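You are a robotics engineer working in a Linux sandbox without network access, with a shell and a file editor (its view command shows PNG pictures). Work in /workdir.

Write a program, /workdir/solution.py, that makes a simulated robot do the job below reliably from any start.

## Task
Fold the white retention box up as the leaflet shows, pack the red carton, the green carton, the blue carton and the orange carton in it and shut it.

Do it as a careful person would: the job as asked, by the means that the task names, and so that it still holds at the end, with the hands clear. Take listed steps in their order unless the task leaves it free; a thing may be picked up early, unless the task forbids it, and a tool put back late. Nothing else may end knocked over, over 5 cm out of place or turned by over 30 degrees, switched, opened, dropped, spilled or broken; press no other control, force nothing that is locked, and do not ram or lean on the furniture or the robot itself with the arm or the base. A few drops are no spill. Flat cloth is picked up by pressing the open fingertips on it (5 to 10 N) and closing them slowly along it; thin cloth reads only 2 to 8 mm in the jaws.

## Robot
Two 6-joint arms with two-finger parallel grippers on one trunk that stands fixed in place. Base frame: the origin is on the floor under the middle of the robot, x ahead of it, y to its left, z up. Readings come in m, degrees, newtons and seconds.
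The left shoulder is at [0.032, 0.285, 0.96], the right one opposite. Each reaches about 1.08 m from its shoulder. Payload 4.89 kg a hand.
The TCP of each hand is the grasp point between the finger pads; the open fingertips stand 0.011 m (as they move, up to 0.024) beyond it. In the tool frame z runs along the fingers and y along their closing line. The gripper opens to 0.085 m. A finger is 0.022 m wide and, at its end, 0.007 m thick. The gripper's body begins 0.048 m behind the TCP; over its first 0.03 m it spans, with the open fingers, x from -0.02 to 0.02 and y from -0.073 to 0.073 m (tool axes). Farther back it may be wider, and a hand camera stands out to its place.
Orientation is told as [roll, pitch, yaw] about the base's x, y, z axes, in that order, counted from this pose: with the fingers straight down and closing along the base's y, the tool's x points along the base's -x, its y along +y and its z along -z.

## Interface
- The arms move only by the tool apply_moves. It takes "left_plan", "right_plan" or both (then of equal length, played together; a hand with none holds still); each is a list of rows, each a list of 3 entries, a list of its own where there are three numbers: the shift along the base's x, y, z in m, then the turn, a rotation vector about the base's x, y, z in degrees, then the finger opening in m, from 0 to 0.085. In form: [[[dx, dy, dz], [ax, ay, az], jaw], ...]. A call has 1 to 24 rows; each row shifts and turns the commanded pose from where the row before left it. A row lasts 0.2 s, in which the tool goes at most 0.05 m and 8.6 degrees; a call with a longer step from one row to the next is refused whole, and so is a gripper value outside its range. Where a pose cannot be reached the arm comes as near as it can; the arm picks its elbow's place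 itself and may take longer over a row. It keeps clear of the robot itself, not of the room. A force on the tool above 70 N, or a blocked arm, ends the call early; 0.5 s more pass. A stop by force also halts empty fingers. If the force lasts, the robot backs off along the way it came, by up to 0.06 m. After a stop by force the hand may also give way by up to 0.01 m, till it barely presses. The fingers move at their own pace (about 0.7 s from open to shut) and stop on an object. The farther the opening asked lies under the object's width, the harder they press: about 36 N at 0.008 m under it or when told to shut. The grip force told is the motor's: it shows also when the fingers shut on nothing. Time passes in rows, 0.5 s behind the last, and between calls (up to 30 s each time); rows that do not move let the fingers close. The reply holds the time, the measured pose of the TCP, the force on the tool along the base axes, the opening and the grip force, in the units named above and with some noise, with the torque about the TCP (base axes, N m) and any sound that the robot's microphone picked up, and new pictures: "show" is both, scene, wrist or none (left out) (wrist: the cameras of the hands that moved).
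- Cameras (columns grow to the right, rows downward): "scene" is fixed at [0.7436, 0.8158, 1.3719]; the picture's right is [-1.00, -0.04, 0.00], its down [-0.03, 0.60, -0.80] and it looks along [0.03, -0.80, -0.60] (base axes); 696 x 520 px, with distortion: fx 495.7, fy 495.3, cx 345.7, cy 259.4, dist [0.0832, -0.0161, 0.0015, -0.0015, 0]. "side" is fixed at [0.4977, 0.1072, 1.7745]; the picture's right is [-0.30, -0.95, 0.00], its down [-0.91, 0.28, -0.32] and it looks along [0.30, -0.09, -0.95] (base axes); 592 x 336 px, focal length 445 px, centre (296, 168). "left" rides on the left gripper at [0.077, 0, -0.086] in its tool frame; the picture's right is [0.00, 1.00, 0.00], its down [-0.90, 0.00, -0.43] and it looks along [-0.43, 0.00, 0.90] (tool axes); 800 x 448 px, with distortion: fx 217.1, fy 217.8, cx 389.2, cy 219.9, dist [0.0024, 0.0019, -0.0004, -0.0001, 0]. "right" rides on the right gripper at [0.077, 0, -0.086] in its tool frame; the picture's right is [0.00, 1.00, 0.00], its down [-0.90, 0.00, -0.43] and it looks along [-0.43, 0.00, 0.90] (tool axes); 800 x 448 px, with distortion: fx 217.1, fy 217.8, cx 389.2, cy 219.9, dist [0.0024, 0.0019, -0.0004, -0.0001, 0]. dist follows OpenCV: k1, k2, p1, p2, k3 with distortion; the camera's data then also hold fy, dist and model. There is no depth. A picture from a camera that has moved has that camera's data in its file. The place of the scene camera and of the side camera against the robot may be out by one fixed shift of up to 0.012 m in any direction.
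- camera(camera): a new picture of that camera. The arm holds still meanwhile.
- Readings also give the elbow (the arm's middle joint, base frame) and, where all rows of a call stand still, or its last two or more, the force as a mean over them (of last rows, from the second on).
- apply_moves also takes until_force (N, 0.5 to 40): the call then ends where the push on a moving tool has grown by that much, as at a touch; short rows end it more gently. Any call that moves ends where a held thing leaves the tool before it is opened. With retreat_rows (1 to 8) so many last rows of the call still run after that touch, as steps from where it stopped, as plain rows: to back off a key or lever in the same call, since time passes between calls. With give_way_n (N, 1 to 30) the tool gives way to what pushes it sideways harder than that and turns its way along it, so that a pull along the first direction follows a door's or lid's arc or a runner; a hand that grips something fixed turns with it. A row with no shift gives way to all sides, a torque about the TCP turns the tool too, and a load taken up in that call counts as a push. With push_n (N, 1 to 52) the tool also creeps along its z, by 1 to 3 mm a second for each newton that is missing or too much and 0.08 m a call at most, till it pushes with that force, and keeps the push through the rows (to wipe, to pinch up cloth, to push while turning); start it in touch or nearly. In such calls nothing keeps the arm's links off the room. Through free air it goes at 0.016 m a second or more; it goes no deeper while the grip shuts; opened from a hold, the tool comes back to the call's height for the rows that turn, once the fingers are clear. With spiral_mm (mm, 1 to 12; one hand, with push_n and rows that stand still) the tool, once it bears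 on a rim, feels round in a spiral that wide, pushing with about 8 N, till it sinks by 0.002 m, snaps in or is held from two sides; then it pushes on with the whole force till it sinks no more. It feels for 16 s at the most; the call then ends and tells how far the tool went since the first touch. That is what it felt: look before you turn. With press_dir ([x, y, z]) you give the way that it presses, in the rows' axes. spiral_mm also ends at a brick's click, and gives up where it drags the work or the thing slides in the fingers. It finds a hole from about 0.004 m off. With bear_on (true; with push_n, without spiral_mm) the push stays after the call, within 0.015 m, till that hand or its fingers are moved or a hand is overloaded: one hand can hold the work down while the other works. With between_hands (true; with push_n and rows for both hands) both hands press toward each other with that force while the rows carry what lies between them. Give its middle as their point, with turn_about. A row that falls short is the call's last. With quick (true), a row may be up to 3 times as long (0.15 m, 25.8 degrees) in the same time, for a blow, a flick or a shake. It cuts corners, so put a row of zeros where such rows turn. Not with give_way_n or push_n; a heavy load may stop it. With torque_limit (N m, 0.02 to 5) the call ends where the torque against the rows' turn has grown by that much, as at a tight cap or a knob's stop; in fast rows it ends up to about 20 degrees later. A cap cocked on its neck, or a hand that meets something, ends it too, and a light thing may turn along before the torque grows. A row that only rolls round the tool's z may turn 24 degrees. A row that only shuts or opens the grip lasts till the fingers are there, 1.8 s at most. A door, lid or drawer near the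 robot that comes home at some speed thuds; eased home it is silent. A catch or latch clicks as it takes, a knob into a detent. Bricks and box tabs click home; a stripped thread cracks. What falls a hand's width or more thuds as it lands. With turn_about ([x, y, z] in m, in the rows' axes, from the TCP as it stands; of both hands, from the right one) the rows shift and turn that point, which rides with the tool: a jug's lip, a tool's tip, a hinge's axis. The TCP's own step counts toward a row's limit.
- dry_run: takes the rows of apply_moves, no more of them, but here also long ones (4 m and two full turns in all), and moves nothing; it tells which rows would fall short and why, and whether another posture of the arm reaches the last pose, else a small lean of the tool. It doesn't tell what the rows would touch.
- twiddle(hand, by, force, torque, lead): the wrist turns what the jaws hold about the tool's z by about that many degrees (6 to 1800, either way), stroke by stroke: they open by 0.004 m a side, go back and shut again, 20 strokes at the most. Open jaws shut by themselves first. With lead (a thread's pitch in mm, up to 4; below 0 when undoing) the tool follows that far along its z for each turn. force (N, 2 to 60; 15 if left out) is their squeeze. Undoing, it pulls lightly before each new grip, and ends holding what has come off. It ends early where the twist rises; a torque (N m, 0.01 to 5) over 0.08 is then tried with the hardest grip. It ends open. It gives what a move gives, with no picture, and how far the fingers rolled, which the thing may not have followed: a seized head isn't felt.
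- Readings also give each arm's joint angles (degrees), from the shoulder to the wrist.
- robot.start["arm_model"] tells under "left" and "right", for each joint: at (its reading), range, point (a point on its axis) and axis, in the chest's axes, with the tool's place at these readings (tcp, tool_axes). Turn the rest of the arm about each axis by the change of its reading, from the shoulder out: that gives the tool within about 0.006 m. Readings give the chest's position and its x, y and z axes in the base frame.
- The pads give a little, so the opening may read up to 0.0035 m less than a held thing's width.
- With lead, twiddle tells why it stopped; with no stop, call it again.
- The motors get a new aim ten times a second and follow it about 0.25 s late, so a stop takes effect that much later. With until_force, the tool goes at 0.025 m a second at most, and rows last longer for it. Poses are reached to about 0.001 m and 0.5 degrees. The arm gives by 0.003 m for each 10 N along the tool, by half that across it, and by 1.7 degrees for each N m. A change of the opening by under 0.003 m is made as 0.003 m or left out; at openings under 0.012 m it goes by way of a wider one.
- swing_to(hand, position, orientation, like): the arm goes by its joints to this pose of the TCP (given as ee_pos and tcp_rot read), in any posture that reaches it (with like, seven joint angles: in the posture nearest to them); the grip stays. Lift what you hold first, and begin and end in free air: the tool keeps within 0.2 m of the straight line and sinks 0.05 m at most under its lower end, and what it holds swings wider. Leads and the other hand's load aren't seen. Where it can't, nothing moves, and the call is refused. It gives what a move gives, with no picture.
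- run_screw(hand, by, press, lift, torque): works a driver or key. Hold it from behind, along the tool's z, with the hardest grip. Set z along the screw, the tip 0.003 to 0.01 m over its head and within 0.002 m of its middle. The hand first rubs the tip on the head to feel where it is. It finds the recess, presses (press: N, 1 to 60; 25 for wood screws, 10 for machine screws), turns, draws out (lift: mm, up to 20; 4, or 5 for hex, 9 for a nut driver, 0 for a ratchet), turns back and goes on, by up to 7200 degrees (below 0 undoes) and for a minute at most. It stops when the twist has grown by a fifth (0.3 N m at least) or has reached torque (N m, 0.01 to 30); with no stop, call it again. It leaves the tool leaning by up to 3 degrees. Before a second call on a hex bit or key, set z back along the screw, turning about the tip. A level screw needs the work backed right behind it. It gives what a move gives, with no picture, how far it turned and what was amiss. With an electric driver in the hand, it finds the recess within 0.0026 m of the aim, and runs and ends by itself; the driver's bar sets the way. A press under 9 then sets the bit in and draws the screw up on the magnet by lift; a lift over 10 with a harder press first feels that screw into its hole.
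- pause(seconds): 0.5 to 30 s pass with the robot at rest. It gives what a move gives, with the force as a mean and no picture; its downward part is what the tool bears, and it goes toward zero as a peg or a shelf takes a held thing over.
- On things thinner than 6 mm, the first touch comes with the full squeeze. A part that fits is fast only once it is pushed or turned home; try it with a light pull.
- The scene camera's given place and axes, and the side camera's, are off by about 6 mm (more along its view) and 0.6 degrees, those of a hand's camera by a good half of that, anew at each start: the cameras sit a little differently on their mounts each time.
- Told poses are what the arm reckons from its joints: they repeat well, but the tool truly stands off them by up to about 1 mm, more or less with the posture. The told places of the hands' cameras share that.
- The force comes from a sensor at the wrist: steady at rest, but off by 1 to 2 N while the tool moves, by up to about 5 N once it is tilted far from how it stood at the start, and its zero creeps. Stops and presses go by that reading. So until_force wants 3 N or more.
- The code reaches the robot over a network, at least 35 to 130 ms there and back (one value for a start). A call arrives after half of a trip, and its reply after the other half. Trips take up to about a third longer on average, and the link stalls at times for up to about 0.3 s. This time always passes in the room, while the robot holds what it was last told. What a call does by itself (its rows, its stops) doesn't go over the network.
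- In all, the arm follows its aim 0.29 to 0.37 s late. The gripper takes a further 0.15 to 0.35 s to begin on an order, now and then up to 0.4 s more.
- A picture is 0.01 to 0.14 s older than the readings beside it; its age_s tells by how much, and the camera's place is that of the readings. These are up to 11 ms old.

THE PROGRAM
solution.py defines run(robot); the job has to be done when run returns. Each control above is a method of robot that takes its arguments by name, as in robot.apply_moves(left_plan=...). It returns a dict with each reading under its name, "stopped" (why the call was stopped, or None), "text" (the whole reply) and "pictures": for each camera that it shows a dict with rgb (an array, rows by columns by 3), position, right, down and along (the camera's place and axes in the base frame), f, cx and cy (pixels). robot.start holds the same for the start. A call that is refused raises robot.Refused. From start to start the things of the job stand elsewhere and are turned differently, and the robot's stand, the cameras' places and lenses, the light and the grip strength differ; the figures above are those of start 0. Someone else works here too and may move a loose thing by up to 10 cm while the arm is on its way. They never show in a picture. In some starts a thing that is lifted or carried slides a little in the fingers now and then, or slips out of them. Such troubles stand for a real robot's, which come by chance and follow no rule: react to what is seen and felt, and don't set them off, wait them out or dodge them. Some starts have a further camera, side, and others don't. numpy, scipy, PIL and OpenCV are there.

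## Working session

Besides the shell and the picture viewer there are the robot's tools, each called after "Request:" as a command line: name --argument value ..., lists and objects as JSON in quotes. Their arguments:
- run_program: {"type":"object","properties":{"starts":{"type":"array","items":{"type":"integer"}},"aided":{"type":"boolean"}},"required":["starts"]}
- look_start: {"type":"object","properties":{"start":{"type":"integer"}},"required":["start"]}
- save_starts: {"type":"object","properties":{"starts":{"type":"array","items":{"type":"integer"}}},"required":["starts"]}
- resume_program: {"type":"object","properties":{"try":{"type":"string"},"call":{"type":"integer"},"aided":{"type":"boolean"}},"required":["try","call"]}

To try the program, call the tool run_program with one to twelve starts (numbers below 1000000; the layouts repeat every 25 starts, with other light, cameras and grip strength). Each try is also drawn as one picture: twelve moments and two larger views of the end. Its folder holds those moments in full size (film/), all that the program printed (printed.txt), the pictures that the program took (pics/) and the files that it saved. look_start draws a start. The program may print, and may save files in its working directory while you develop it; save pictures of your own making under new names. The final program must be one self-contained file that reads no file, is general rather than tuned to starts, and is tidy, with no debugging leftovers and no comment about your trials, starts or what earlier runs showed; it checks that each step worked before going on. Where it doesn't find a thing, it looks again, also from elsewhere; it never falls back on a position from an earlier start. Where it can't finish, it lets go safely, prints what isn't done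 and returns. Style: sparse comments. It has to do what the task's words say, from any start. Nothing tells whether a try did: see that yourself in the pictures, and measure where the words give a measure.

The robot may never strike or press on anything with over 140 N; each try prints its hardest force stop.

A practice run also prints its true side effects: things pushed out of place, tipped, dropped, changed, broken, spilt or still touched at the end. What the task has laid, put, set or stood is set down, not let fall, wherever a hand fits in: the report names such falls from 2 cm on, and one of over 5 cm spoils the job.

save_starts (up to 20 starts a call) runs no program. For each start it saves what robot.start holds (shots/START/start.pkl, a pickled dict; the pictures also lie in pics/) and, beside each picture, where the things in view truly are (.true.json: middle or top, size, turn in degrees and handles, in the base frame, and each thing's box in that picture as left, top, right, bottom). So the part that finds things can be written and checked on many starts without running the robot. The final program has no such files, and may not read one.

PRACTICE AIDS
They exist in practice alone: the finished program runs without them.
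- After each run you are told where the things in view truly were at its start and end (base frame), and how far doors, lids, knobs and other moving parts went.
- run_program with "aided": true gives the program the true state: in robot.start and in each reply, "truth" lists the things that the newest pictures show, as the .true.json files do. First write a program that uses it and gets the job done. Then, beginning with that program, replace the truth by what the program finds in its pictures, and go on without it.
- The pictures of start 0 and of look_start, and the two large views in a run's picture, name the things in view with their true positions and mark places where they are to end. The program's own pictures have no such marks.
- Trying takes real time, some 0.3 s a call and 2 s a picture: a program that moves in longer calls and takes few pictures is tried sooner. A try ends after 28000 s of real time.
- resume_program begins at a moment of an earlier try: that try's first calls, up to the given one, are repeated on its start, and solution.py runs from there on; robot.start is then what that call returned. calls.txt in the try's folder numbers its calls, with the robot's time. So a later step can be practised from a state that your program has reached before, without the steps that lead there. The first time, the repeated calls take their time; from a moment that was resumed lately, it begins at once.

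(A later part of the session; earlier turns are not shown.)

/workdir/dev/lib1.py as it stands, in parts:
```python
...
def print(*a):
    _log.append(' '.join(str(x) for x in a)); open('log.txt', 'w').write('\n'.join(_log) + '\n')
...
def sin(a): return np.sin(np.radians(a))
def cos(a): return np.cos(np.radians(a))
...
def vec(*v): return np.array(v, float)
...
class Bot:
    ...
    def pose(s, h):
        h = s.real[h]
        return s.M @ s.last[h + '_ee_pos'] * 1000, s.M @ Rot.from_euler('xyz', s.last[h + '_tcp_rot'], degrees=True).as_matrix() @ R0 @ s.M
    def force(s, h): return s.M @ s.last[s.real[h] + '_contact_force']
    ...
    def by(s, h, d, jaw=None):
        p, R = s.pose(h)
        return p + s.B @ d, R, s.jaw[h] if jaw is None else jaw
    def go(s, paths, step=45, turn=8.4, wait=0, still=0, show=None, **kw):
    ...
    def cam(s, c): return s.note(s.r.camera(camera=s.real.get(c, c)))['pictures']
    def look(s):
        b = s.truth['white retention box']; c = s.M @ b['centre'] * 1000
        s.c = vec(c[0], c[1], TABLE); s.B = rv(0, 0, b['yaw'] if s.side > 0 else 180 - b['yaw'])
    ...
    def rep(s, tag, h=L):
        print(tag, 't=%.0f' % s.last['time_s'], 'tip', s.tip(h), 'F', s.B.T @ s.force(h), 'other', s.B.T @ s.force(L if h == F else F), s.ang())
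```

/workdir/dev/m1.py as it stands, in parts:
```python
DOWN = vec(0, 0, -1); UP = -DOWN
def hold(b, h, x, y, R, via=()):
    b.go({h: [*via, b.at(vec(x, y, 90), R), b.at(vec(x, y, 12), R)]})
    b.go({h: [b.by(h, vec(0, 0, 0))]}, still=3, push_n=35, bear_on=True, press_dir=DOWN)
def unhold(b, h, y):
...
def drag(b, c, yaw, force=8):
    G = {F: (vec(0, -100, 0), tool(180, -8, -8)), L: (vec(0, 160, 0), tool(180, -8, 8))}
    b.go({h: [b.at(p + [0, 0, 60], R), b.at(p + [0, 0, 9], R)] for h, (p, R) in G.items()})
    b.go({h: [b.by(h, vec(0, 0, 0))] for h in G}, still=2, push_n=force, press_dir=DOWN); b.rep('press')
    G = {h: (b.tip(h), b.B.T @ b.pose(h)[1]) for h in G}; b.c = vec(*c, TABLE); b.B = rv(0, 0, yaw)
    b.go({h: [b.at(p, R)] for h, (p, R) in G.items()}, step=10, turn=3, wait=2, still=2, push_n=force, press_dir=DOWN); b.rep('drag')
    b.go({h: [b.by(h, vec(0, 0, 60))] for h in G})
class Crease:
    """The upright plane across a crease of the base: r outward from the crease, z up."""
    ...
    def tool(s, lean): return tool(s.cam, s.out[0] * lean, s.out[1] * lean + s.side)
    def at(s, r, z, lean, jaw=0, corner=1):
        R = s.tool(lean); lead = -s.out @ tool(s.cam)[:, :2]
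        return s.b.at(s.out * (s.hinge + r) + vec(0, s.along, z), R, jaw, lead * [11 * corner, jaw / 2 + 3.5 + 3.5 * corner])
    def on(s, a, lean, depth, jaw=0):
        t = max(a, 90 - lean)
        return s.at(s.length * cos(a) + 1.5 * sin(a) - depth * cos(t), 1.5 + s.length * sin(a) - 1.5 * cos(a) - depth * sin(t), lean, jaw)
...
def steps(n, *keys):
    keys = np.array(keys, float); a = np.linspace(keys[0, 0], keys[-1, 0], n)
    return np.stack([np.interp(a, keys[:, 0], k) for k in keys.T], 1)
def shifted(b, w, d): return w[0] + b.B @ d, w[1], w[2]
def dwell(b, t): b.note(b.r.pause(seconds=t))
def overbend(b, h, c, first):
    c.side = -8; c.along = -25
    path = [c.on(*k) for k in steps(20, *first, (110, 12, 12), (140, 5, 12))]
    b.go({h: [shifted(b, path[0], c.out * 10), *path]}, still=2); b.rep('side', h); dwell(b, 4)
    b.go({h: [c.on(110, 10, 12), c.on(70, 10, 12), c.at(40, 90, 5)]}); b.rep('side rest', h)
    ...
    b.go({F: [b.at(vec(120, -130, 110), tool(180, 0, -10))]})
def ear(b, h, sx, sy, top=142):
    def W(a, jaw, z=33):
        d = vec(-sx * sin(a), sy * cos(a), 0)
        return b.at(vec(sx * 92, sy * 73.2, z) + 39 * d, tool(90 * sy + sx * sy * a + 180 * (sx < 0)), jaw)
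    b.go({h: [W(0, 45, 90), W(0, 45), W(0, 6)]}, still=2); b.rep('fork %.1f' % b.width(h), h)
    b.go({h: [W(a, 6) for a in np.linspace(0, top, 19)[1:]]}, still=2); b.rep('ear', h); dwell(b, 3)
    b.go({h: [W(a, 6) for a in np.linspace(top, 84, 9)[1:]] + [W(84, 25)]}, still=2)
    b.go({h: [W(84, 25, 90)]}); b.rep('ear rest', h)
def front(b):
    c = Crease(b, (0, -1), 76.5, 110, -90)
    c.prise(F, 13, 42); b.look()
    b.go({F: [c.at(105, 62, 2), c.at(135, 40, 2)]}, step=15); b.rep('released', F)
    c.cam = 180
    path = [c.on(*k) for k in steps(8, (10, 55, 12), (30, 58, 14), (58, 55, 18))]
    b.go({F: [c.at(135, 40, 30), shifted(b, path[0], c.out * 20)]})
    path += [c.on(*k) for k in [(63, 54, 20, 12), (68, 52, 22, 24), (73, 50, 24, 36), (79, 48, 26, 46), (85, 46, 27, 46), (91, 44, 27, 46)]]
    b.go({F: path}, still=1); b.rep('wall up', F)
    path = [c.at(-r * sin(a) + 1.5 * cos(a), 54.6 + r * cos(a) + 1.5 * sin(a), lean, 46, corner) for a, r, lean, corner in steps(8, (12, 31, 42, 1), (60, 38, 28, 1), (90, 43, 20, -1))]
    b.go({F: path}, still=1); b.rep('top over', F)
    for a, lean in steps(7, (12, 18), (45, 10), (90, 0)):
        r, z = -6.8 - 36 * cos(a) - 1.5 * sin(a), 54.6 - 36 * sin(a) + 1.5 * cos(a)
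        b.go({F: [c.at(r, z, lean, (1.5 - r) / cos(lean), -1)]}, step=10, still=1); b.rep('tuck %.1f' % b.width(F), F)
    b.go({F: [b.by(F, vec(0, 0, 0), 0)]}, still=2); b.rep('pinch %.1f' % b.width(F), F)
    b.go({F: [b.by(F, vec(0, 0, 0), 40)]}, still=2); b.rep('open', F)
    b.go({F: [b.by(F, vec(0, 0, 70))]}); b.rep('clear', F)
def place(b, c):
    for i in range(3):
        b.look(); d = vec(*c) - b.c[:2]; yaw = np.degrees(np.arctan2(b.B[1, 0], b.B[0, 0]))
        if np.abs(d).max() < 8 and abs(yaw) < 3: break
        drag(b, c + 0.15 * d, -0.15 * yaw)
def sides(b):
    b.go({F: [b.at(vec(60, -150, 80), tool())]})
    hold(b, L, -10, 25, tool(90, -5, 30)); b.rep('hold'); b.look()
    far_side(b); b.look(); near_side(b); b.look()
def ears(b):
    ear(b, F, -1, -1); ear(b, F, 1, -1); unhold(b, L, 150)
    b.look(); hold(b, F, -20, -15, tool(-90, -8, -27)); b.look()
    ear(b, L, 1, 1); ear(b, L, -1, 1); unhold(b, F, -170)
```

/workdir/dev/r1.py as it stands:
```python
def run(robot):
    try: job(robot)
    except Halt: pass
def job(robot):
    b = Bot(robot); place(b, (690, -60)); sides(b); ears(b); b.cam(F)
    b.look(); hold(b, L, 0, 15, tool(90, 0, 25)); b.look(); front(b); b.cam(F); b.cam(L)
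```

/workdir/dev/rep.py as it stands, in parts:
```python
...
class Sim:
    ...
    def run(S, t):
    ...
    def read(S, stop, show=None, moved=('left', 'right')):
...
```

```bash
cd /workdir; cat dev/rep.py; cat dev/t2.py; cat dev/fl.py
```

```text
"""My own rough stand-in for the robot and the blank, for checking motion geometry offline."""
import numpy as np, mujoco, cv2, sys, os
from scipy.spatial.transform import Rotation as Rot
from scipy.spatial import ConvexHull
import kin
R0 = np.diag([-1., 1., -1.]); T = 0.003; ZT = 0.74
def mir(P): return [(-x, y) for x, y in P]
def flip(P): return [(x, -y) for x, y in P]
def rect(x0, x1, y0, y1): return [(x0, y0), (x1, y0), (x1, y1), (x0, y1)]
EAR = [(94.5, 73.2), (142.5, 73.2), (142.5, 112.5), (132.5, 132.4), (94.5, 132.4)]
WING = [(87, 136), (95.8, 138), (104.7, 143.7), (113.3, 153), (121.5, 165.3), (129.4, 181), (131.7, 190), (131.7, 248.5), (87, 266)]
PAN = {'base': (None, None, None, rect(-91.4, 91.4, -76.5, 76.5), 0),
       'right side': ('base', (91.4, 0), (0, -1), rect(91.4, 144.4, -73.2, 73.2), 146), 'left side': ('base', (-91.4, 0), (0, 1), rect(-144.4, -91.4, -73.2, 73.2), 146),
       'right back ear': ('right side', (118, 73.2), (1, 0), EAR, 48), 'left back ear': ('left side', (-118, 73.2), (1, 0), mir(EAR), 48),
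       'right front ear': ('right side', (118, -73.2), (-1, 0), flip(EAR), 48), 'left front ear': ('left side', (-118, -73.2), (-1, 0), mir(flip(EAR)), 48),
       'front wall': ('base', (0, -76.5), (-1, 0), rect(-92, 92, -129.6, -76.5), 183), 'wall top': ('front wall', (0, -129.6), (-1, 0), rect(-88.5, 88.5, -136.4, -129.6), 177),
       'inner wall': ('wall top', (0, -136.4), (-1, 0), [(-88.3, -136.4), (88.3, -136.4), (85.5, -186.6), (-85.5, -186.6)], 176),
       'back wall': ('base', (0, 76.5), (1, 0), rect(-91.4, 91.4, 76.5, 129.7), 183), 'lid': ('back wall', (0, 129.7), (1, 0), rect(-87, 87, 129.7, 272.7), 174),
       'right lid wing': ('lid', (87, 201), (0, -1), WING, 130), 'left lid wing': ('lid', (-87, 201), (0, 1), mir(WING), 130),
       'lid flap': ('lid', (0, 272.7), (1, 0), [(-82.5, 272.7), (82.5, 272.7), (70.7, 317.5), (-70.7, 317.5)], 165)}
COL = {'red': (.7, .1, .08), 'green': (.05, .45, .2), 'blue': (.08, .15, .6), 'orange': (.85, .35, .05)}
def s(v): return ' '.join('%.6g' % x for x in np.ravel(v))
class Refused(Exception): pass
class Sim:
    Refused = Refused
    def __init__(S, box=(0.749, -0.095, -2), cartons=None, edge=0.58, ela=16, ty=1.62, mu=0.6, mut=0.5, lock=True, hands=None, pics=False):
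        S.ela = np.radians(ela); S.lock = lock; S.pics = pics; A = []; X = []; S.nm = 0
        def mesh(V): S.nm += 1; A.append(f'<mesh name="m{S.nm}" vertex="{s(V)}"/>'); return f'type="mesh" mesh="m{S.nm}"'
        def panel(n, o):
            par, pv, ax, P, L = PAN[n]; pv = np.array(pv or (0, 0)) / 1000; P = np.array(P) / 1000 - pv
            g = f'<geom name="{n}" {mesh([(x, y, z) for x, y in P for z in (-T / 2, T / 2)])} density="150" rgba=".85 .84 .8 1" friction="{mut}" contype="1" conaffinity="7"/>'
            kids = ''.join(panel(k, pv) for k in PAN if PAN[k][0] == n)
            if par is None: return f'<body name="{n}" pos="{box[0]} {box[1]} {ZT + T / 2}" euler="0 0 {box[2]}"><freejoint name="base"/>{g}{kids}</body>'
            return f'<body name="{n}" pos="{s(pv - o)} 0"><joint name="{n}" axis="{s(ax)} 0" stiffness="{ty * L / 1000 / S.ela}" damping="{L * 1e-4}" armature="3e-5" range="-60 175"/>{g}{kids}</body>'
        def bar(a, b, w, t):
            a, b = np.array(a), np.array(b); d = (b - a) / np.linalg.norm(b - a) * t / 2; n = np.array([-d[1], d[0]])
            return mesh([(x, *p) for p in (a + n, a - n, b + n, b - n, a - d * .8, b + d * .8) for x in (-w, w)])
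        EQ = []; AC = []; hands = hands or {'left': (0.54, 0.2, 1.04), 'right': (0.56, -0.3, 1.03)}
        for h, ct, ca in (('left', 2, 5), ('right', 4, 3)):
            G = f'rgba=".1 .1 .1 1" contype="{ct}" conaffinity="{ca}" friction="{mu}" priority="1"'; F = ''
            for k in (1, -1):
                F += f'''<body pos="0 {k * .0132} -.0775" gravcomp="1"><joint name="{h}{k}a" axis="{k} 0 0" armature="2e-3" damping=".3"/><geom name="{h} link{k}" {bar((0, 0), (k * .037, .044), .0195, .011)} {G} mass=".03"/>
<body pos="0 {k * .037} .044" gravcomp="1"><joint name="{h}{k}b" axis="{-k} 0 0" armature="1e-3"/><geom name="{h} pad{k}" type="box" size=".011 .0035 .01875" pos="0 {-k * .0042} .0258" {G.replace('.1 .1 .1', '.25 .25 .25')} mass=".03"/>
<geom name="{h} foll{k}" {mesh([(x, k * y, z) for x in (-.0075, .0075) for y, z in ((-.004, -.005), (-.004, .03), (.001, .03), (.005, .008), (.023, -.003), (.02, -.012))])} {G} mass=".02"/></body></body>
<body pos="0 {k * .0306} -.0835" gravcomp="1"><joint name="{h}{k}c" axis="{k} 0 0" armature="1e-3"/><geom name="{h} drv{k}" {bar((0, 0), (k * .0315, -.0038), .0075, .011)} {G} mass=".01"/><geom name="{h} cpl{k}" {bar((k * .0315, -.0038), (k * .0376, .0435), .0135, .011)} {G} mass=".02"/></body>'''
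                EQ += [f'<joint joint1="{h}{k}{j}" joint2="{h}1a" solref=".003 1" solimp=".99 .999 .001"/>' for j in 'abc' if (k, j) != (1, 'a')]
            p = s(hands[h])
            X.append(f'''<body name="{h}m" mocap="true" pos="{p}" quat="0 0 1 0"/><body name="{h}" pos="{p}" quat="0 0 1 0" gravcomp="1"><freejoint name="{h}"/><inertial pos="0 0 0" mass="2" diaginertia=".02 .02 .02"/>
<geom name="{h} body" type="cylinder" size=".0375 .028" pos="0 0 -.112" {G}/><geom name="{h} palm" type="box" size=".02 .03 .011" pos="0 0 -.075" {G}/><geom name="{h} wrist" type="cylinder" size=".041 .07" pos="0 0 -.21" {G}/>
<geom name="{h} cam" type="box" size=".014 .018 .014" pos=".084 0 -.101" euler="0 -25 0" {G}/><geom name="{h} stalk" type="box" size=".025 .005 .004" pos=".055 0 -.12" {G}/>{F}</body>''')
            EQ.append(f'<weld body1="{h}m" body2="{h}" solref="-250 -12" solimp=".9 .9 .001" torquescale="1"/>')
            AC.append(f'<position name="{h}" joint="{h}1a" kp="120" forcerange="-4 4"/>')
        for j in ('front wall', 'wall top', 'inner wall'): EQ.append(f'<joint name="lock {j}" joint1="{j}" polycoef="1.5708 0 0 0 0" active="false" solref=".004 1" solimp=".99 .999 .001"/>')
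        cartons = cartons or {'red': (0.802, 0.389, -116), 'green': (0.9, 0.381, 128), 'blue': (0.67, -0.389, -167), 'orange': (0.922, -0.333, 96)}
        for n, c in cartons.items(): X.append(f'<body name="{n}" pos="{c[0]} {c[1]} {ZT + .0105}" euler="0 0 {c[2]}"><freejoint/><geom name="{n}" type="box" size=".033 .018 .0105" mass=".02" rgba="{s(COL[n])} 1" friction="{mut}" contype="1" conaffinity="7"/></body>')
        B = panel('base', None)
        xml = f'''<mujoco><compiler angle="degree"/><option timestep="0.001" cone="elliptic" impratio="30" noslip_iterations="2" integrator="implicitfast"/><default><geom solref=".003 1" solimp=".99 .998 .001"/></default><asset>{''.join(A)}</asset><worldbody>
<geom name="table" type="box" size=".4 1 .02" pos="{edge + .4} 0 {ZT - .02}" rgba=".36 .38 .38 1" friction="{mut}" contype="1" conaffinity="7"/>{B}{''.join(X)}</worldbody>
<contact><exclude body1="front wall" body2="inner wall"/></contact><equality>{''.join(EQ)}</equality><actuator>{''.join(AC)}</actuator></mujoco>'''
        m = S.m = mujoco.MjModel.from_xml_string(xml); d = S.d = mujoco.MjData(m); m.dof_armature[:3] = .15; m.dof_armature[3:6] = 1e-3; m.dof_armature[6:20] = 3e-4; mujoco.mj_setConst(m, d); mujoco.mj_forward(m, d)
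        S.names = [m.joint(i + 1).name for i in range(14)]; S.ja = np.array([m.joint(n).qposadr[0] for n in S.names]); S.cartons = cartons; S.peak = np.zeros(14); S.len = np.array([PAN[n][4] for n in S.names]) / 146
        assert [m.joint(i + 1).name for i in range(14)] == S.names or print([m.joint(i + 1).name for i in range(14)])
        S.H = ('left', 'right'); S.aim = {h: S.pose(h) for h in S.H}; S.lag = {h: S.pose(h) for h in S.H}; S.jaw = {h: .085 for h in S.H}; S.jw = dict(S.jaw); S.bear = {h: None for h in S.H}
        S.own = np.array([0 if m.geom(g).name.startswith('left ') and m.geom(g).name not in PAN else 1 if m.geom(g).name.startswith('right ') and m.geom(g).name not in PAN else -1 for g in range(m.ngeom)])
        S.F = np.zeros((2, 3)); S.touch = {}; S.locked = False; S.frames = []; S.every = None; S.minq = {}; S.faces = None; S.calls = 0; S.fmax = 0; S.sound = None
        S.run(0.2); S.start = S.read(None, 'both')
    def pose(S, h): b = S.d.body(h); return b.xpos.copy(), b.xmat.reshape(3, 3).copy()
    def width(S, h): return max(0., 2 * (.0055 + .0575 * np.sin(np.radians(40.06) - S.d.joint(h + '1a').qpos[0])))
    def run(S, t):
        m, d = S.m, S.d; f6 = np.zeros(6)
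        for _ in range(round(t / .01)):
            for i, h in enumerate(S.H):
                p, R = S.aim[h]
                if S.bear[h] is not None:
                    n, F = S.bear[h]; p = p + n * np.clip((F + S.F[i] @ n) * .0015, -.02, .02) * .01; S.aim[h] = (p, R)
                q, Q = S.lag[h]; q = q + (p - q) * .09; Q = Rot.from_rotvec(Rot.from_matrix(R @ Q.T).as_rotvec() * .09).as_matrix() @ Q if abs(R - Q).max() > 1e-5 else Q; S.lag[h] = (q, Q)
                d.mocap_pos[i] = q; mujoco.mju_mat2Quat(d.mocap_quat[i], Q.ravel())
                S.jw[h] += np.clip(S.jaw[h] - S.jw[h], -.0012, .0012); w = S.jw[h] - (0.004 if S.jw[h] < .0005 else 0); d.ctrl[i] = np.radians(40.06) - np.arcsin((w / 2 - .0055) / .0575)
            for _ in range(5):
                mujoco.mj_step(m, d, 2); q = d.qpos[S.ja]
            r = m.qpos_spring[S.ja]; S.peak = np.maximum(S.peak, np.degrees(q)); r = r + np.maximum(.65 * (q - .175) - r, 0) * .012 + np.minimum(q + .2 + np.maximum(r, 0) * 1.5 - r, 0) * .012; m.qpos_spring[S.ja] = r
            m.jnt_stiffness[1:15] = S.len * np.interp(S.peak, [0, 10, 20, 35, 60, 85, 104, 180], [1.2, 1.2, .85, .65, .4, .22, .15, .13])
            if S.lock and not S.locked and (abs(np.degrees(q[6:9]) - 90) < 12).all() and abs(np.degrees(q[6:9]).sum() - 270) < 9:
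                S.locked = True; d.eq_active[-3:] = 1; S.sound = 'a click'
            F = np.zeros((2, 3))
            for c in range(d.ncon):
                k = d.contact[c]; a, b = S.own[k.geom1], S.own[k.geom2]
                if a < 0 and b < 0: continue
                mujoco.mj_contactForce(m, d, c, f6); f = k.frame.reshape(3, 3).T @ f6[:3]
                if a >= 0: F[a] -= f
                if b >= 0: F[b] += f
                n = (m.geom(k.geom1).name, m.geom(k.geom2).name)
                if f6[0] > .2 and not any('pad' in x for x in n): S.touch[n] = max(S.touch.get(n, 0), round(f6[0], 1))
            S.F += (F - S.F) * .4; S.fmax = max(S.fmax, np.linalg.norm(S.F, axis=1).max())
            if S.every and round(d.time * 100) % round(S.every * 100) == 0: S.frames.append((d.time, d.geom_xpos.copy(), d.geom_xmat.copy()))
    def clear(S, poses):
        C = {}
        for h in S.H:
            p, R = poses[h]; q = kin.ik(h, p, R)
            if q is None or (q < kin.LO).any() or (q > kin.HI).any(): return -1, f'{h} joints {q}'
            P = kin.fk(h, q, True)[2]; L = lambda a, b, r: [(*(a + (b - a) * t), r) for t in np.linspace(0, 1, 6)]
            up = P[6] - R[:, 2] * .05; w1 = P[5] + (P[5] - P[6]) * .5; w0 = P[4] + (P[4] - P[5]) * .4
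            C[h] = np.array(L(P[1], P[2], .06) + L(P[3], P[4], .045) + L(w0, P[5], .043) + L(w1, P[6], .043) + L(up, p - R[:, 2] * .1, .043) + L(p - R[:, 2] * .06, p, .02) + [(*(p + R @ v), r) for v, r in (([.08, 0, -.1], .027), ([0, .045, -.06], .024), ([0, -.045, -.06], .024))])
            low = (C[h][:30, 2] - C[h][:30, 3] - ZT)[C[h][:30, 0] > .52]
            if len(low) and low.min() < .01: return -1, f'{h} arm at the table'
            S.minq[h] = min(S.minq.get(h, 99), q[2])
        a, b = C['left'], C['right']
        return (np.linalg.norm(a[:, None, :3] - b[None, :, :3], axis=2) - a[:, None, 3] - b[None, :, 3]).min(), 'arms meet'
    def apply_moves(S, left_plan=None, right_plan=None, show=None, until_force=None, push_n=None, press_dir=None, bear_on=False, **kw):
        plans = {h: p for h, p in zip(S.H, (left_plan, right_plan)) if p}; stop = None; extra = {}; S.calls += 1
        n = len(next(iter(plans.values())))
        if not 1 <= n <= 24 or any(len(p) != n or any(np.linalg.norm(r[0]) > .05 or np.linalg.norm(r[1]) > (24 if np.linalg.norm(np.cross(r[1], S.pose(h)[1][:, 2])) < .3 else 8.6) or not 0 <= r[2] <= .085 for r in p) for h, p in plans.items()): raise Refused('rows')
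        for h in S.H:
            if h in plans: S.bear[h] = None
            if S.bear[h] is None: S.aim[h] = S.pose(h)
        F0 = S.F.copy()
        if push_n:
            for h in plans: S.bear[h] = (np.array(press_dir, float) / np.linalg.norm(press_dir) if press_dir is not None else S.aim[h][1][:, 2].copy(), push_n)
            for _ in range(60):
                if all(-S.F[S.H.index(h)] @ S.bear[h][0] > push_n * .8 for h in plans): break
                S.run(.05)
        for i in range(n):
            nxt = {h: (S.aim[h][0] + plans[h][i][0], Rot.from_rotvec(np.radians(plans[h][i][1])).as_matrix() @ S.aim[h][1]) if h in plans else S.aim[h] for h in S.H}
            c, why = S.clear(nxt); S.gap = min(getattr(S, 'gap', 1), c)
            if c < 0.005: extra[next(iter(plans)) + ' hand out of reach, approached as far as the arm can'] = f'row {i + 1} {why} {c:.3f}'; break
            k = max([10] + [int(np.linalg.norm(p[i][0]) / .025 / .02) for p in plans.values() if until_force])
            for h in plans: S.jaw[h] = plans[h][i][2]
            for _ in range(k):
                for h in plans: S.aim[h] = (S.aim[h][0] + np.array(plans[h][i][0]) / k, Rot.from_rotvec(np.radians(plans[h][i][1]) / k).as_matrix() @ S.aim[h][1])
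                S.run(.02)
                for h in plans:
                    j = S.H.index(h)
                    if np.linalg.norm(S.F[j]) > 70: stop = f'stopped in row {i + 1} ({h} hand): the force on the tool passed its limit'
                    if until_force and np.linalg.norm(S.F[j] - F0[j]) > until_force: stop = f'stopped in row {i + 1} ({h} hand): the force on the tool changed by as much as was asked'
                if stop: break
            if stop:
                for h in plans: S.aim[h] = S.lag[h] = S.pose(h)
                break
            if all(not np.any(p[i][0]) and not np.any(p[i][1]) for p in plans.values()):
                for _ in range(16):
                    if all(abs(S.jaw[h] - S.jw[h]) < 1e-6 for h in plans): break
                    S.run(.1)
        S.run(.6)
        if not bear_on:
            for h in plans: S.bear[h] = None
        o = S.read(stop, show, plans); o.update(extra); S.run(.15); return o
    def pause(S, seconds): S.run(seconds); return S.read(None)
    def camera(S, camera): o = S.read(None); o['pictures'] = {camera: S.picture(camera)} if S.pics else {camera: None}; return o
    def picture(S, c):
        if c in S.H:
            p, R = S.pose(c); o = dict(position=p + R @ [.077, 0, -.086], right=R[:, 1], down=R @ [-.9023, 0, -.4311], along=R @ [-.4311, 0, .9023], f=217.1, cx=389.2, cy=219.9); size = (800, 448)
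        else: o = look([.7436, .8158, 1.3719], [.77, 0, .75], 495., (696, 520)) if c == 'scene' else look([.5, .1, 1.77], [.8, 0, .74], 445., (592, 336)); size = (696, 520) if c == 'scene' else (592, 336)
        o['rgb'] = S.render(o, size, skip=(c + ' cam', c + ' stalk')); o['age_s'] = .03; return o
    def read(S, stop, show=None, moved=('left', 'right')):
        o = {'stopped': stop, 'text': '', 'time_s': round(S.d.time, 1), 'pictures': {}}
        if S.sound: o['sound'] = S.sound; S.sound = None
        for i, h in enumerate(S.H):
            p, R = S.pose(h); q = kin.ik(h, p, R)
            o.update({h + '_ee_pos': p.round(4).tolist(), h + '_tcp_rot': Rot.from_matrix(R @ R0).as_euler('xyz', degrees=True).round(2).tolist(), h + '_contact_force': S.F[i].round(1).tolist(), h + '_ft_torque': [0, 0, 0], h + '_width': round(S.width(h), 4), h + '_finger_force': 0., h + '_joint angles': np.insert(q if q is not None else np.zeros(6), 2, 0).tolist()})
        if show and S.pics:
            for c in ([] if show == 'scene' else list(moved)) + ([] if show == 'wrist' else ['scene']): o['pictures'][c] = S.picture(c)
        def thing(n, b):
            b = S.d.body(b); R = b.xmat.reshape(3, 3); return dict(name=n, centre=b.xpos.round(4).tolist(), yaw=round(np.degrees(np.arctan2(R[1, 0], R[0, 0])), 1), tilt=round(np.degrees(np.arccos(min(1, R[2, 2])))))
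        o['truth'] = [thing('white retention box', 'base')] + [thing(n + ' carton', n) for n in S.cartons] + [dict(name='white retention box ' + n, now=round(np.degrees(S.d.qpos[a]), 1)) for n, a in zip(S.names, S.ja)]
        return o
    def render(S, c, size, state=None, skip=()):
        m = S.m
        if S.faces is None:
            S.faces = []
                z = m.geom_size[g]; t = m.geom_type[g]
                if t == 7: a = m.mesh_vertadr[m.geom_dataid[g]]; V = m.mesh_vert[a:a + m.mesh_vertnum[m.geom_dataid[g]]].astype(float)
                elif t == 6: V = np.array([(x, y, w) for x in (-1, 1) for y in (-1, 1) for w in (-1, 1)]) * z
                else: V = np.array([(z[0] * np.cos(a), z[0] * np.sin(a), w * z[1]) for a in np.arange(12) * np.pi / 6 for w in (-1, 1)])
                for e in np.unique(ConvexHull(V).equations.round(3), axis=0):
                    P = V[abs(V @ e[:3] + e[3] - (V @ e[:3] + e[3]).max()) < 3e-4]
                    if len(P) < 3: continue
                    u = P[0] - P.mean(0); v = np.cross(e[:3], u); S.faces.append((g, P[np.argsort(np.arctan2((P - P.mean(0)) @ v, (P - P.mean(0)) @ u))], e[:3]))
        xp, xm = state or (S.d.geom_xpos, S.d.geom_xmat); W, H = size; img = np.full((H, W, 3), 150, np.uint8); zb = np.zeros((H, W), np.float32); C = np.array([c['right'], c['down'], c['along']])
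        for g, P, n in S.faces:
            if m.geom(g).name in skip: continue
            R = xm[g].reshape(3, 3); X = (P @ R.T + xp[g] - c['position']) @ C.T; nw = R @ n; nc = C @ nw; d0 = nc @ X[0]
            if d0 >= -1e-6 or X[:, 2].max() < .02: continue
            if X[:, 2].min() < .02:
                Y = []
                for a, b in zip(X, np.roll(X, -1, 0)):
                    if a[2] >= .02: Y.append(a)
                    if (a[2] >= .02) != (b[2] >= .02): Y.append(a + (b - a) * (.02 - a[2]) / (b[2] - a[2]))
                X = np.array(Y)
            uv = X[:, :2] / X[:, 2:] * c['f'] + [c['cx'], c['cy']]; a = np.clip(uv.min(0).astype(int) - 1, 0, size); b = np.clip(uv.max(0).astype(int) + 2, 0, size)
            if (b <= a).any(): continue
            u, v = np.arange(a[0], b[0], dtype='f4')[None], np.arange(a[1], b[1], dtype='f4')[:, None]; k = np.ones((b[1] - a[1], b[0] - a[0]), bool)
            for p, q in zip(uv, np.roll(uv, -1, 0)): k &= (q[0] - p[0]) * (v - p[1]) - (q[1] - p[1]) * (u - p[0]) <= 0
            iz = (nc[0] * (u - c['cx']) / c['f'] + nc[1] * (v - c['cy']) / c['f'] + nc[2]) / d0; Z = zb[a[1]:b[1], a[0]:b[0]]; k &= iz > Z; Z[k] = iz[k]
            col = m.geom_rgba[g, :3] * (.62 + .3 * nw @ [.45, .25, .85]); img[a[1]:b[1], a[0]:b[0]][k] = np.clip(col * 255 + (25 * nw @ [.3, .6, .7] + 15 if S.own[g] >= 0 else 0), 0, 255)
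        return img
    def film(S, path, eye, at, times, cols=4, size=(480, 360), f=520):
        ims = []
        for t in times:
            tt, xp, xm = min(S.frames, key=lambda a: abs(a[0] - t)); im = S.render(look(eye, at, f, size), size, (xp, xm)); cv2.putText(im, '%.1f' % tt, (4, 16), 0, .5, (255, 255, 0)); ims.append(im)
        while len(ims) % cols: ims.append(ims[0] * 0)
        cv2.imwrite(path, np.vstack([np.hstack(ims[i:i + cols]) for i in range(0, len(ims), cols)])[..., ::-1])
def look(eye, at, f, size):
    z = np.subtract(at, eye); z /= np.linalg.norm(z); x = np.cross(z, [0, 0, 1]); x /= np.linalg.norm(x)
    return dict(position=np.array(eye, float), right=x, down=np.cross(z, x), along=z, f=f, cx=size[0] / 2, cy=size[1] / 2)
def play(files, **kw):
    S = Sim(**kw); S.every = 0.2; ns = {}; exec(compile(''.join(open(f).read() for f in files), 'prog', 'exec'), ns); S.ns = ns
    return S, ns
import rep, time, numpy as np, pickle, sys
S, ns = rep.play(sys.argv[1].split(), **{**dict(mu=1.0, mut=0.3, box=(0.685,-0.05,0)), **(eval('dict(%s)' % sys.argv[2]) if len(sys.argv) > 2 else {})}); t = time.time(); ns['run'](S); print('%.0f s sim, gap %.3f' % (S.d.time, S.gap), {k: float(v) for k, v in S.touch.items()}, {k: round(float(v)) for k, v in S.minq.items()})
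print(open('log.txt').read()[:9000])
pickle.dump(S.frames, open('../tmp/frames.pkl', 'wb'))
import rep, pickle, sys, numpy as np
S = rep.Sim(box=(0.68,0,0)); S.frames = pickle.load(open('../tmp/frames.pkl', 'rb'))
a = [eval(x) for x in sys.argv[1:]]
S.film('../tmp/a.png', a[0], a[1], np.linspace(*a[2]), size=(400,300), f=a[3] if len(a)>3 else 450)
```

```bash
cd /workdir/dev; python - <<'E'
s = open('m1.py').read()
a = s.index("def front(b):"); e = s.index("    path += [c.on(*k) for k in [(63")
s = s[:a] + '''def lift(b, h, sy, hinge, r, x, top, lean=55, depth=18):
    """Raises the panels beyond a crease by their edge that overhangs the table."""
    R = tool(180, -lean)
    def W(a, out=0):
        q = vec(x - out, sy * (hinge + r * cos(a) + 1.5 * sin(a)), 1.5 + r * sin(a) - 1.5 * cos(a))
        return b.at(q + R[:, 2] * depth, R, 0, (-11, -7 * sy))
    b.go({h: [shifted(b, W(0, 50), UP * 60), W(-2, 50), W(-2)]})
    b.go({h: [W(a) for a in np.linspace(0, top, 14)]}, still=2); b.rep('lifted', h); dwell(b, 2)
    b.go({h: [W(a) for a in np.linspace(top, top * 0.4, 5)[1:]] + [W(top * 0.4, 50)]}); b.rep('lift rest', h)
def front(b):
    c = Crease(b, (0, -1), 76.5, 110, 180)
    lift(b, F, -1, 76.5, 88, -86, 88); b.look()
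    path = [c.on(*k) for k in steps(4, (40, 52, 16), (58, 55, 18))]
    b.go({F: [b.at(vec(-90, -215, 70), tool(180, -25, -35)), shifted(b, path[0], c.out * 25)]})
''' + s[e:]
open('m1.py', 'w').write(s)
open('r4.py', 'w').write('''def run(robot):
    try: job(robot)
    except Halt: pass
def job(robot):
    b = Bot(robot)
    if b.last['time_s'] < 5: place(b, (635, -20)); sides(b); ears(b)
    else: b.cam('scene'); b.cam(F); place(b, (635, -20))
    b.go({F: [b.at(vec(-110, -170, 110), tool(180, -20, -10))]})
    b.look(); hold(b, L, 5, 15, tool(90, 0, 25)); b.look(); front(b); b.cam(F); b.cam(L)
''')
E
python t2.py "lib1.py m1.py r4.py" "box=(0.635,-0.02,0),mu=0.8" | cut -c1-260 | tail -22
```

```text
ear t=57 tip [-67.9 -42.6  33.1] F [0.7 0.  1.2] other [-2.   1.1 35.3] RS=79 LS=84 LFE=138 box [633.5 -19.9 741.6] -0.3 0
ear rest t=64 tip [-53.2 -77.3  90.1] F [0. 0. 0.] other [-2.4  0.8 33.1] RS=79 LS=79 LFE=83 box [633.3 -19.9 741.6] -0.3 0
fork 6.0 t=68 tip [  92.1 -112.2   32.9] F [0.4 0.  0.4] other [-2.9  0.8 33.9] RS=86 RFE=1 LS=79 LFE=83 box [633.2 -19.9 741.6] -0.4 0
ear t=73 tip [ 67.8 -42.6  33.2] F [-0.6 -0.2  1. ] other [-3.4  0.9 33.8] RS=84 RFE=138 LS=79 LFE=83 box [633.  -20.  741.6] -0.5 0
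ear rest t=80 tip [ 53.2 -77.2  90.1] F [0. 0. 0.] other [-3.4  0.8 35.1] RS=79 RFE=83 LS=79 LFE=83 box [633.  -20.  741.6] -0.4 0
fork 6.0 t=90 tip [ 92.1 112.2  33.1] F [0.3 0.  0.2] other [-1.7 -0.2 36.8] RS=86 RBE=2 RFE=83 LS=79 LFE=83 box [632.8 -19.9 741.6] -0.4 0
ear t=95 tip [67.8 42.5 33.1] F [-1.  -0.3  1.5] other [-2.6 -0.2 36.4] RS=84 RBE=138 RFE=83 LS=79 LFE=83 box [632.5 -19.9 741.6] -0.3 0
ear rest t=102 tip [53.2 77.3 90. ] F [0. 0. 0.] other [-3.  -0.2 36.8] RS=79 RBE=83 RFE=83 LS=79 LFE=83 box [632.4 -19.9 741.6] -0.4 0
fork 6.0 t=106 tip [-92.1 112.2  33. ] F [-0.4 -0.  -0.2] other [-3.  -0.2 36.1] RS=79 RBE=83 RFE=83 LS=88 LBE=2 LFE=83 box [632.3 -19.9 741.6] -0.4 0
ear t=111 tip [-67.9  42.6  33. ] F [0.1 0.4 0.3] other [-3.4 -0.3 35.3] RS=79 RBE=83 RFE=83 LS=85 LBE=138 LFE=83 box [632.3 -19.9 741.6] -0.4 0
ear rest t=118 tip [-53.2  77.2  90. ] F [0. 0. 0.] other [-3.7 -0.3 35.9] RS=79 RBE=83 RFE=83 LS=79 LBE=83 LFE=83 box [632.2 -19.9 741.6] -0.4 0
lifted t=135 tip [-78.5 -88.6  70.9] F [-5.2 -2.9  4.2] other [ 0.4  0.7 35.6] RS=79 RBE=83 RFE=88 LS=78 LBE=83 LFE=88 FW=84 WT=3 IW=3 box [632.4 -19.5 741.6] -0.4 0
lift rest t=139 tip [-127.6 -156.3   31.6] F [0. 0. 0.] other [ 0.5  0.6 32. ] RS=79 RBE=83 RFE=83 LS=79 LBE=83 LFE=83 FW=47 box [632.4 -19.5 741.6] -0.4 0
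wall up t=145 tip [ -0.1 -98.4  64.1] F [-0.5 -2.2  1.7] other [ 0.4  0.6 34.3] RS=79 RBE=83 RFE=90 LS=78 LBE=83 LFE=89 FW=89 WT=3 IW=2 box [632.4 -19.5 741.6] -0.5 0
top over t=147 tip [  0.  -54.5  51. ] F [-0.2 -0.7 13.4] other [ 0.2  0.7 35.1] RS=43 RBE=83 RFE=145 LS=43 LBE=83 LFE=145 FW=122 WT=17 IW=9 box [632.3 -19.4 741.6] -0.5 0
tuck 47.1 t=148 tip [ -0.1 -53.6  46.3] F [-0.5  7.  23.6] other [ 0.2  0.8 35.6] RS=42 RBE=83 RFE=144 LS=42 LBE=83 LFE=144 FW=123 WT=28 IW=8 box [632.2 -19.5 741.6] -0.5 0
tuck 44.3 t=150 tip [ -0.2 -53.4  40.3] F [-0.9 12.8 24.9] other [ 0.1  0.5 34.1] RS=41 RBE=83 RFE=145 LS=41 LBE=83 LFE=146 FW=123 WT=52 IW=8 box [632.  -20.9 741.6] -0.6 0
tuck 39.2 t=151 tip [ -0.4 -56.8  33.2] F [-1.5  8.6 19.7] other [-0.   0.2 40.6] RS=46 RBE=83 RFE=166 LS=46 LBE=83 LFE=166 FW=121 WT=94 IW=4 box [631.9 -22.  741.6] -0.6 0
tuck 33.7 t=152 tip [ -0.5 -58.4  31.6] F [-2.1 10.  35.5] other [-0.1  0.1 26.4] RS=50 RBE=83 RFE=171 LS=50 LBE=83 LFE=171 FW=118 WT=112 box [631.8 -22.3 741.6] -0.7 0
tuck 27.7 t=153 tip [ -0.7 -58.9  32.4] F [-3.6 21.5 65.8] other [-0.1 -0.  21.7] RS=54 RBE=83 RFE=172 LS=54 LBE=83 LFE=172 FW=116 WT=120 IW=-3 box [631.6 -23.1 741.6] -0.7 0
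STOP stopped in row 1 (right hand): the force on the tool passed its limit t=154 tip [ -0.8 -58.6  35.1] F [-1.  -1.3 15.9] other [-0.2  0.9 34.1] RS=62 RBE=83 RFE=172 LS=62 LBE=83 LFE=172 FW=110 WT=126 IW=2 box [631.6 -20.9 741.5] -0.6 0
```

```bash
cd /workdir/dev; python - <<'E'
s = open('m1.py').read()
a = s.index("def overbend("); e = s.index("def ear(b")
s = s[:a] + '''def overbend(b, h, c, first, top):
    c.side = -8; c.along = -25
    path = [c.on(*k) for k in steps(20, *first, (110, 12, 12), (140, 5, 12))]
    b.go({h: [shifted(b, path[0], c.out * 10), *path]}, still=2); b.rep('side', h)
    for a in range(145, top + 1, 5): b.go({h: [c.on(a, 5, 12)]}, still=2); b.rep('side %d' % a, h)
    dwell(b, 3)
    b.go({h: [c.on(130, 8, 12), c.on(110, 10, 12), c.on(80, 10, 12), c.at(40, 90, 5)]}); b.rep('side rest', h)
def tilt(b):
    """Holds the far side down and tips the blank about its crease, so that it stands off the table."""
    hold(b, L, 112, 10, tool(90, 0, 10), force=25)
    R = tool(180, -45, -10)
    def W(a, out=0): return b.at(vec(91.4 - 235.8 * cos(a) - out, -25, 235.8 * sin(a)) + R[:, 2] * 20, R, 0, (-11, 0))
    b.go({F: [b.at(vec(-120, -130, 110), tool(180, 0, -10)), shifted(b, W(0, 45), UP * 70), W(-1, 45), W(-1)]})
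    b.go({F: [W(a) for a in np.linspace(0, 42, 8)]}, still=2); b.rep('tilted', F); dwell(b, 1.5)
    b.go({F: [W(a) for a in np.linspace(42, 16, 4)[1:]]})
    b.go({L: [b.by(L, UP * 40)]}); b.go({F: [W(8), W(-1)]}); b.rep('down', F)
def near_side(b):
    c = Crease(b, (-1, 0), 91.4, 53, 180, -25); c.side = -8
    overbend(b, F, c, [(-8, 40, 14), (60, 25, 12)], 155)
def far_side(b):
    c = Crease(b, (1, 0), 91.4, 53, 180, -25); c.side = -8
    b.go({F: [b.at(vec(-100, -130, 110), tool(180, 0, -10)), b.at(vec(130, -130, 110), tool(180, 0, -8)), c.at(70, 80, 8)]})
    overbend(b, F, c, [(20, 8, 15), (55, 8, 12)], 160)
    b.go({F: [b.at(vec(120, -130, 110), tool(180, 0, -10))]})
''' + s[e:]
s = s.replace("def hold(b, h, x, y, R, via=()):", "def hold(b, h, x, y, R, via=(), force=35):").replace("push_n=35", "push_n=force")
a = s.index("def sides(b)"); e = s.index("def ears(b")
s = s[:a] + '''def sides(b):
    tilt(b); b.cam(L); b.look()
    hold(b, L, 0, 30, tool(90, 0, 30)); b.rep('hold'); b.look()
    near_side(b); b.look(); far_side(b); b.look()
''' + s[e:]
open('m1.py', 'w').write(s)
E
python t2.py "lib1.py m1.py r4.py" "box=(0.635,-0.02,0),mu=0.8" | cut -c1-260 | grep -v "^ear \|^fork"
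```

```text
49 s sim, gap 0.027 {} {'left': 65, 'right': 41}
tilted t=12 tip [-78.1 -21.3 135.8] F [-1.2 -0.7 -2.4] other [ 0.2 -1.3 24. ] RS=41 LS=4 BW=12 L=5 RLW=7 box [657.6 -20.1 801.7] 0.1 41
down t=17 tip [-138.1  -21.1  -25.8] F [0. 0. 0.] other [0. 0. 0.] RS=20 BW=1 L=-1 box [636.3 -20.1 741.6] 0.1 0
hold t=21 tip [-0. 30.  8.] F [ 0.   0.8 34.8] other [0. 0. 0.] RS=20 BW=1 L=-1 box [636.3 -20.1 741.6] 0.1 0
side t=26 tip [-74.7 -25.2  31.7] F [-15.2  -0.9  20.3] other [ 3.2  1.3 34.5] RS=20 LS=132 LBE=-3 LFE=-3 box [637.9 -19.7 741.6] 0.7 0
side 145 t=28 tip [-73.3 -25.4  30.9] F [-16.4  -2.5  34.7] other [ 3.7  1.8 28.7] RS=20 LS=133 LBE=-5 LFE=-4 box [638.4 -19.5 741.6] 1.0 0
side 150 t=29 tip [-71.7 -25.6  30.1] F [-22.6  -2.5  43.6] other [ 7.1  3.8 31.2] RS=20 LS=134 LBE=-6 LFE=-6 box [639.  -19.2 741.6] 1.4 0
side 155 t=30 tip [-70.7 -25.7  29.4] F [-30.6  -2.   53.5] other [ 8.2  4.5 40.6] RS=20 LS=136 LBE=-8 LFE=-8 box [639.3 -19.1 741.6] 1.5 0
side rest t=35 tip [-142.4  -24.9   89. ] F [0. 0. 0.] other [ 6.2  3.5 36.4] RS=20 LS=82 BW=1 L=-1 box [639.8 -19.  741.6] 1.7 0
side t=44 tip [ 74.6 -25.1  32.1] F [14.5 -0.5 22. ] other [ 0.8  2.6 34.6] RS=132 RBE=-3 RFE=-3 LS=82 box [638.5 -19.2 741.6] 1.3 0
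side 145 t=45 tip [ 73.2 -25.4  31.3] F [19.5 -1.4 33.5] other [-0.8  2.5 35.1] RS=133 RBE=-5 RFE=-4 LS=82 box [638.  -19.2 741.6] 1.2 0
side 150 t=46 tip [ 71.9 -25.6  30.5] F [24.  -2.1 45.4] other [-2.6  2.7 35.1] RS=135 RBE=-6 RFE=-6 LS=82 box [637.6 -19.2 741.5] 1.1 0
side 155 t=48 tip [ 70.8 -25.8  29.7] F [28.7 -2.8 58.9] other [-4.1  2.7 35.3] RS=136 RBE=-8 RFE=-8 LS=82 box [637.2 -19.2 741.5] 1.0 0
STOP stopped in row 2 (right hand): the force on the tool passed its limit t=49 tip [ 72.5 -25.8  32.3] F [10.6  0.1 15.9] other [-4.7  2.1 38.7] RS=131 RBE=-3 RFE=-3 LS=82 box [636.3 -19.3 741.6] 0.7 0
```

```bash
cd /workdir/dev; python - <<'E'
s = open('m1.py').read()
s = s.replace("""    for a in range(145, top + 1, 5): b.go({h: [c.on(a, 5, 12)]}, still=2); b.rep('side %d' % a, h)
""", """    for a in range(145, top + 1, 5):
        if np.linalg.norm(b.force(h)) > 32: break
        b.go({h: [c.on(a, 5, 12)]}, still=2, show='wrist'); b.rep('side %d' % a, h)
""").replace("12)], 155)", "12)], 160)").replace("(55, 8, 12)], 160)", "(55, 8, 12)], 170)")
open('m1.py', 'w').write(s)
E
cat lib1.py m1.py r4.py > ../solution.py
```

```text
(no output)
```

Request:
run_program --starts '[19]' --aided true

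```text
start 19: the program ran to its end; ended at 24 s after 11 calls; force stops 0; side effects: ret box right side is still touched; picture: runs/017_start19/film.png
truly, at the start (base frame, m): white retention box middle [0.749, -0.095, 0.741], turned -2.0 degrees; red carton middle [0.802, 0.389, 0.75], turned -116.0 degrees; white retention box inside top [0.749, -0.093, 0.743], turned -2.0 degrees; green carton middle [0.833, 0.281, 0.75], turned 128.0 degrees; blue carton middle [0.67, -0.389, 0.75], turned -167.0 degrees; orange carton middle [0.922, -0.333, 0.75], turned 96.0 degrees; white retention box left front ear middle [0.628, -0.194, 0.741], turned to -0.0 degrees (shut 90.0, open 0.0); white retention box left lid wing middle [0.648, 0.113, 0.741], turned to 0.0 degrees (shut 90.0, open 0.0); white retention box left back ear middle [0.634, 0.011, 0.741], turned to 0.0 degrees (shut 90.0, open 0.0); white retention box inner wall middle [0.744, -0.257, 0.741], turned to -0.0 degrees (shut 90.0, open 0.0); white retention box wall top middle [0.745, -0.228, 0.741], turned to -0.0 degrees (shut 90.0, open 0.0); white retention box front wall middle [0.746, -0.198, 0.741], turned to -0.0 degrees (shut 90.0, open 0.0); white retention box left side middle [0.631, -0.091, 0.741], turned to -0.0 degrees (shut 90.0, open 0.0); white retention box lid middle [0.755, 0.106, 0.741], turned to 0.0 degrees (shut 90.0, open 0.0); white retention box lid flap middle [0.758, 0.2, 0.741], turned to 0.0 degrees (shut 90.0, open 0.0); white retention box back wall middle [0.752, 0.008, 0.741], turned to -0.0 degrees (shut 90.0, open 0.0)
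truly, at the end (base frame, m): white retention box middle [0.637, -0.02, 0.741], turned 0.0 degrees; red carton middle [0.802, 0.389, 0.75], turned -116.0 degrees; white retention box inside top [0.637, -0.019, 0.743], turned 0.0 degrees; green carton middle [0.833, 0.281, 0.75], turned 128.0 degrees; blue carton middle [0.67, -0.389, 0.75], turned -167.0 degrees; orange carton middle [0.922, -0.333, 0.75], turned 96.0 degrees; white retention box right side middle [0.755, -0.021, 0.741], turned to -0.0 degrees (shut 90.0, open 0.0); white retention box left side middle [0.519, -0.019, 0.742], turned to 0.1 degrees (shut 90.0, open 0.0); white retention box right back ear middle [0.756, 0.081, 0.742], turned to 0.3 degrees (shut 90.0, open 0.0); white retention box left front ear middle [0.518, -0.122, 0.742], turned to 0.1 degrees (shut 90.0, open 0.0); white retention box right front ear middle [0.754, -0.124, 0.742], turned to 0.2 degrees (shut 90.0, open 0.0); white retention box back wall middle [0.638, 0.083, 0.742], turned to 0.1 degrees (shut 90.0, open 0.0); white retention box left back ear middle [0.52, 0.083, 0.742], turned to 0.0 degrees (shut 90.0, open 0.0); white retention box front wall middle [0.636, -0.124, 0.742], turned to 0.0 degrees (shut 90.0, open 0.0); white retention box wall top middle [0.636, -0.153, 0.742], turned to 0.3 degrees (shut 90.0, open 0.0); white retention box right lid wing middle [0.746, 0.183, 0.742], turned to 0.2 degrees (shut 90.0, open 0.0)
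truly, parts that move: white retention box left front ear turns from 90 (shut) to 0 (open) degrees: -0 at the start, -0 to 0.1 on the way, 0.1 at the end; white retention box left lid wing turns from 90 (shut) to 0 (open) degrees: 0 at the start, 0 to 0.2 on the way, 0.2 at the end; white retention box left back ear turns from 90 (shut) to 0 (open) degrees: 0 at the start, 0 to 0 on the way, 0 at the end; white retention box inner wall turns from 90 (shut) to 0 (open) degrees: -0 at the start, -0 to -0 on the way, 0 at the end; white retention box wall top turns from 90 (shut) to 0 (open) degrees: -0 at the start, -0 to 0.3 on the way, 0.3 at the end; white retention box front wall turns from 90 (shut) to 0 (open) degrees: -0 at the start, -0 to -0 on the way, 0 at the end; white retention box left side turns from 90 (shut) to 0 (open) degrees: -0 at the start, -0 to 0.1 on the way, 0.1 at the end; white retention box lid turns from 90 (shut) to 0 (open) degrees: 0 at the start, 0 to 0 on the way, -0 at the end
```

```bash
/workdir/last | grep -v "^ear \|^fork"
```

```text
/workdir/runs/017_start19
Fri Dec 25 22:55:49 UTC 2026
press t=4 tip [ -0.3 159.3   3.7] F [-1.7  0.7  5.7] other [-1.1 -0.7  8.7]  box [749. -95. 741.] -2.0 0
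drag t=9 tip [  1.3 160.3   3.3] F [ 2.9 -1.6  8.5] other [ 2.6 -2.9  8. ]  box [648. -24. 742.] -2.0 0
press t=13 tip [  0.2 159.4   3.4] F [-0.9  0.3  7.9] other [-1.2 -1.   7.4]  box [647. -24. 741.] -2.0 0
drag t=15 tip [  2.2 159.3   3.4] F [ 3.6 -0.   6.8] other [ 2.7 -1.5  6.8]  box [637. -20. 741.] -1.0 0
  note ["right hand out of reach, approached as far as the arm can: row 11 (row 11: the arm would meet the robot's body; short by 0.008 m and 0.0 degrees)"]
STOP None t=24 tip [-182.7  -20.6  -17.7] F [ 1.9 -1.9  0.4] other [-8.4  2.2 25.5]  box [637. -20. 741.] 0.0 0
```

```bash
cd /workdir/dev; cat > r5.py <<'E'
def run(robot):
    b = Bot(robot); out = []
    p0, R0_ = b.pose(F)
    for y in (-300, -200, -100, -30, 50, 130):
        for lx, ly in ((0, 0), (25, -10), (40, 0), (40, -25), (55, -10), (55, -35), (75, -10)):
            R = tool(180, -lx, ly); p = vec(700, y, 730)
            w = np.degrees(Rot.from_matrix(R @ R0_.T).as_rotvec())
            rows = [[((p - p0) / 1000).tolist(), w.tolist(), 0.0], [[-0.5, 0, 0], [0, 0, 0], 0.0]]
            o = robot.dry_run(right_plan=rows)
            print(y, lx, ly, o['text'][:400].replace('\n', ' | '))
E
cat lib1.py r5.py > ../solution.py
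```

```text
(no output)
```

Request:
resume_program --try "017_start19" --call 0

```text
refused: call: 1 to 11 in that try
```

```bash
/workdir/last 420 | head -8
```

```text
/workdir/runs/017_start19
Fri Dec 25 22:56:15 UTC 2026
press t=4 tip [ -0.3 159.3   3.7] F [-1.7  0.7  5.7] other [-1.1 -0.7  8.7]  box [749. -95. 741.] -2.0 0
drag t=9 tip [  1.3 160.3   3.3] F [ 2.9 -1.6  8.5] other [ 2.6 -2.9  8. ]  box [648. -24. 742.] -2.0 0
press t=13 tip [  0.2 159.4   3.4] F [-0.9  0.3  7.9] other [-1.2 -1.   7.4]  box [647. -24. 741.] -2.0 0
drag t=15 tip [  2.2 159.3   3.4] F [ 3.6 -0.   6.8] other [ 2.7 -1.5  6.8]  box [637. -20. 741.] -1.0 0
  note ["right hand out of reach, approached as far as the arm can: row 11 (row 11: the arm would meet the robot's body; short by 0.008 m and 0.0 degrees)"]
STOP None t=24 tip [-182.7  -20.6  -17.7] F [ 1.9 -1.9  0.4] other [-8.4  2.2 25.5]  box [637. -20. 741.] 0.0 0
```

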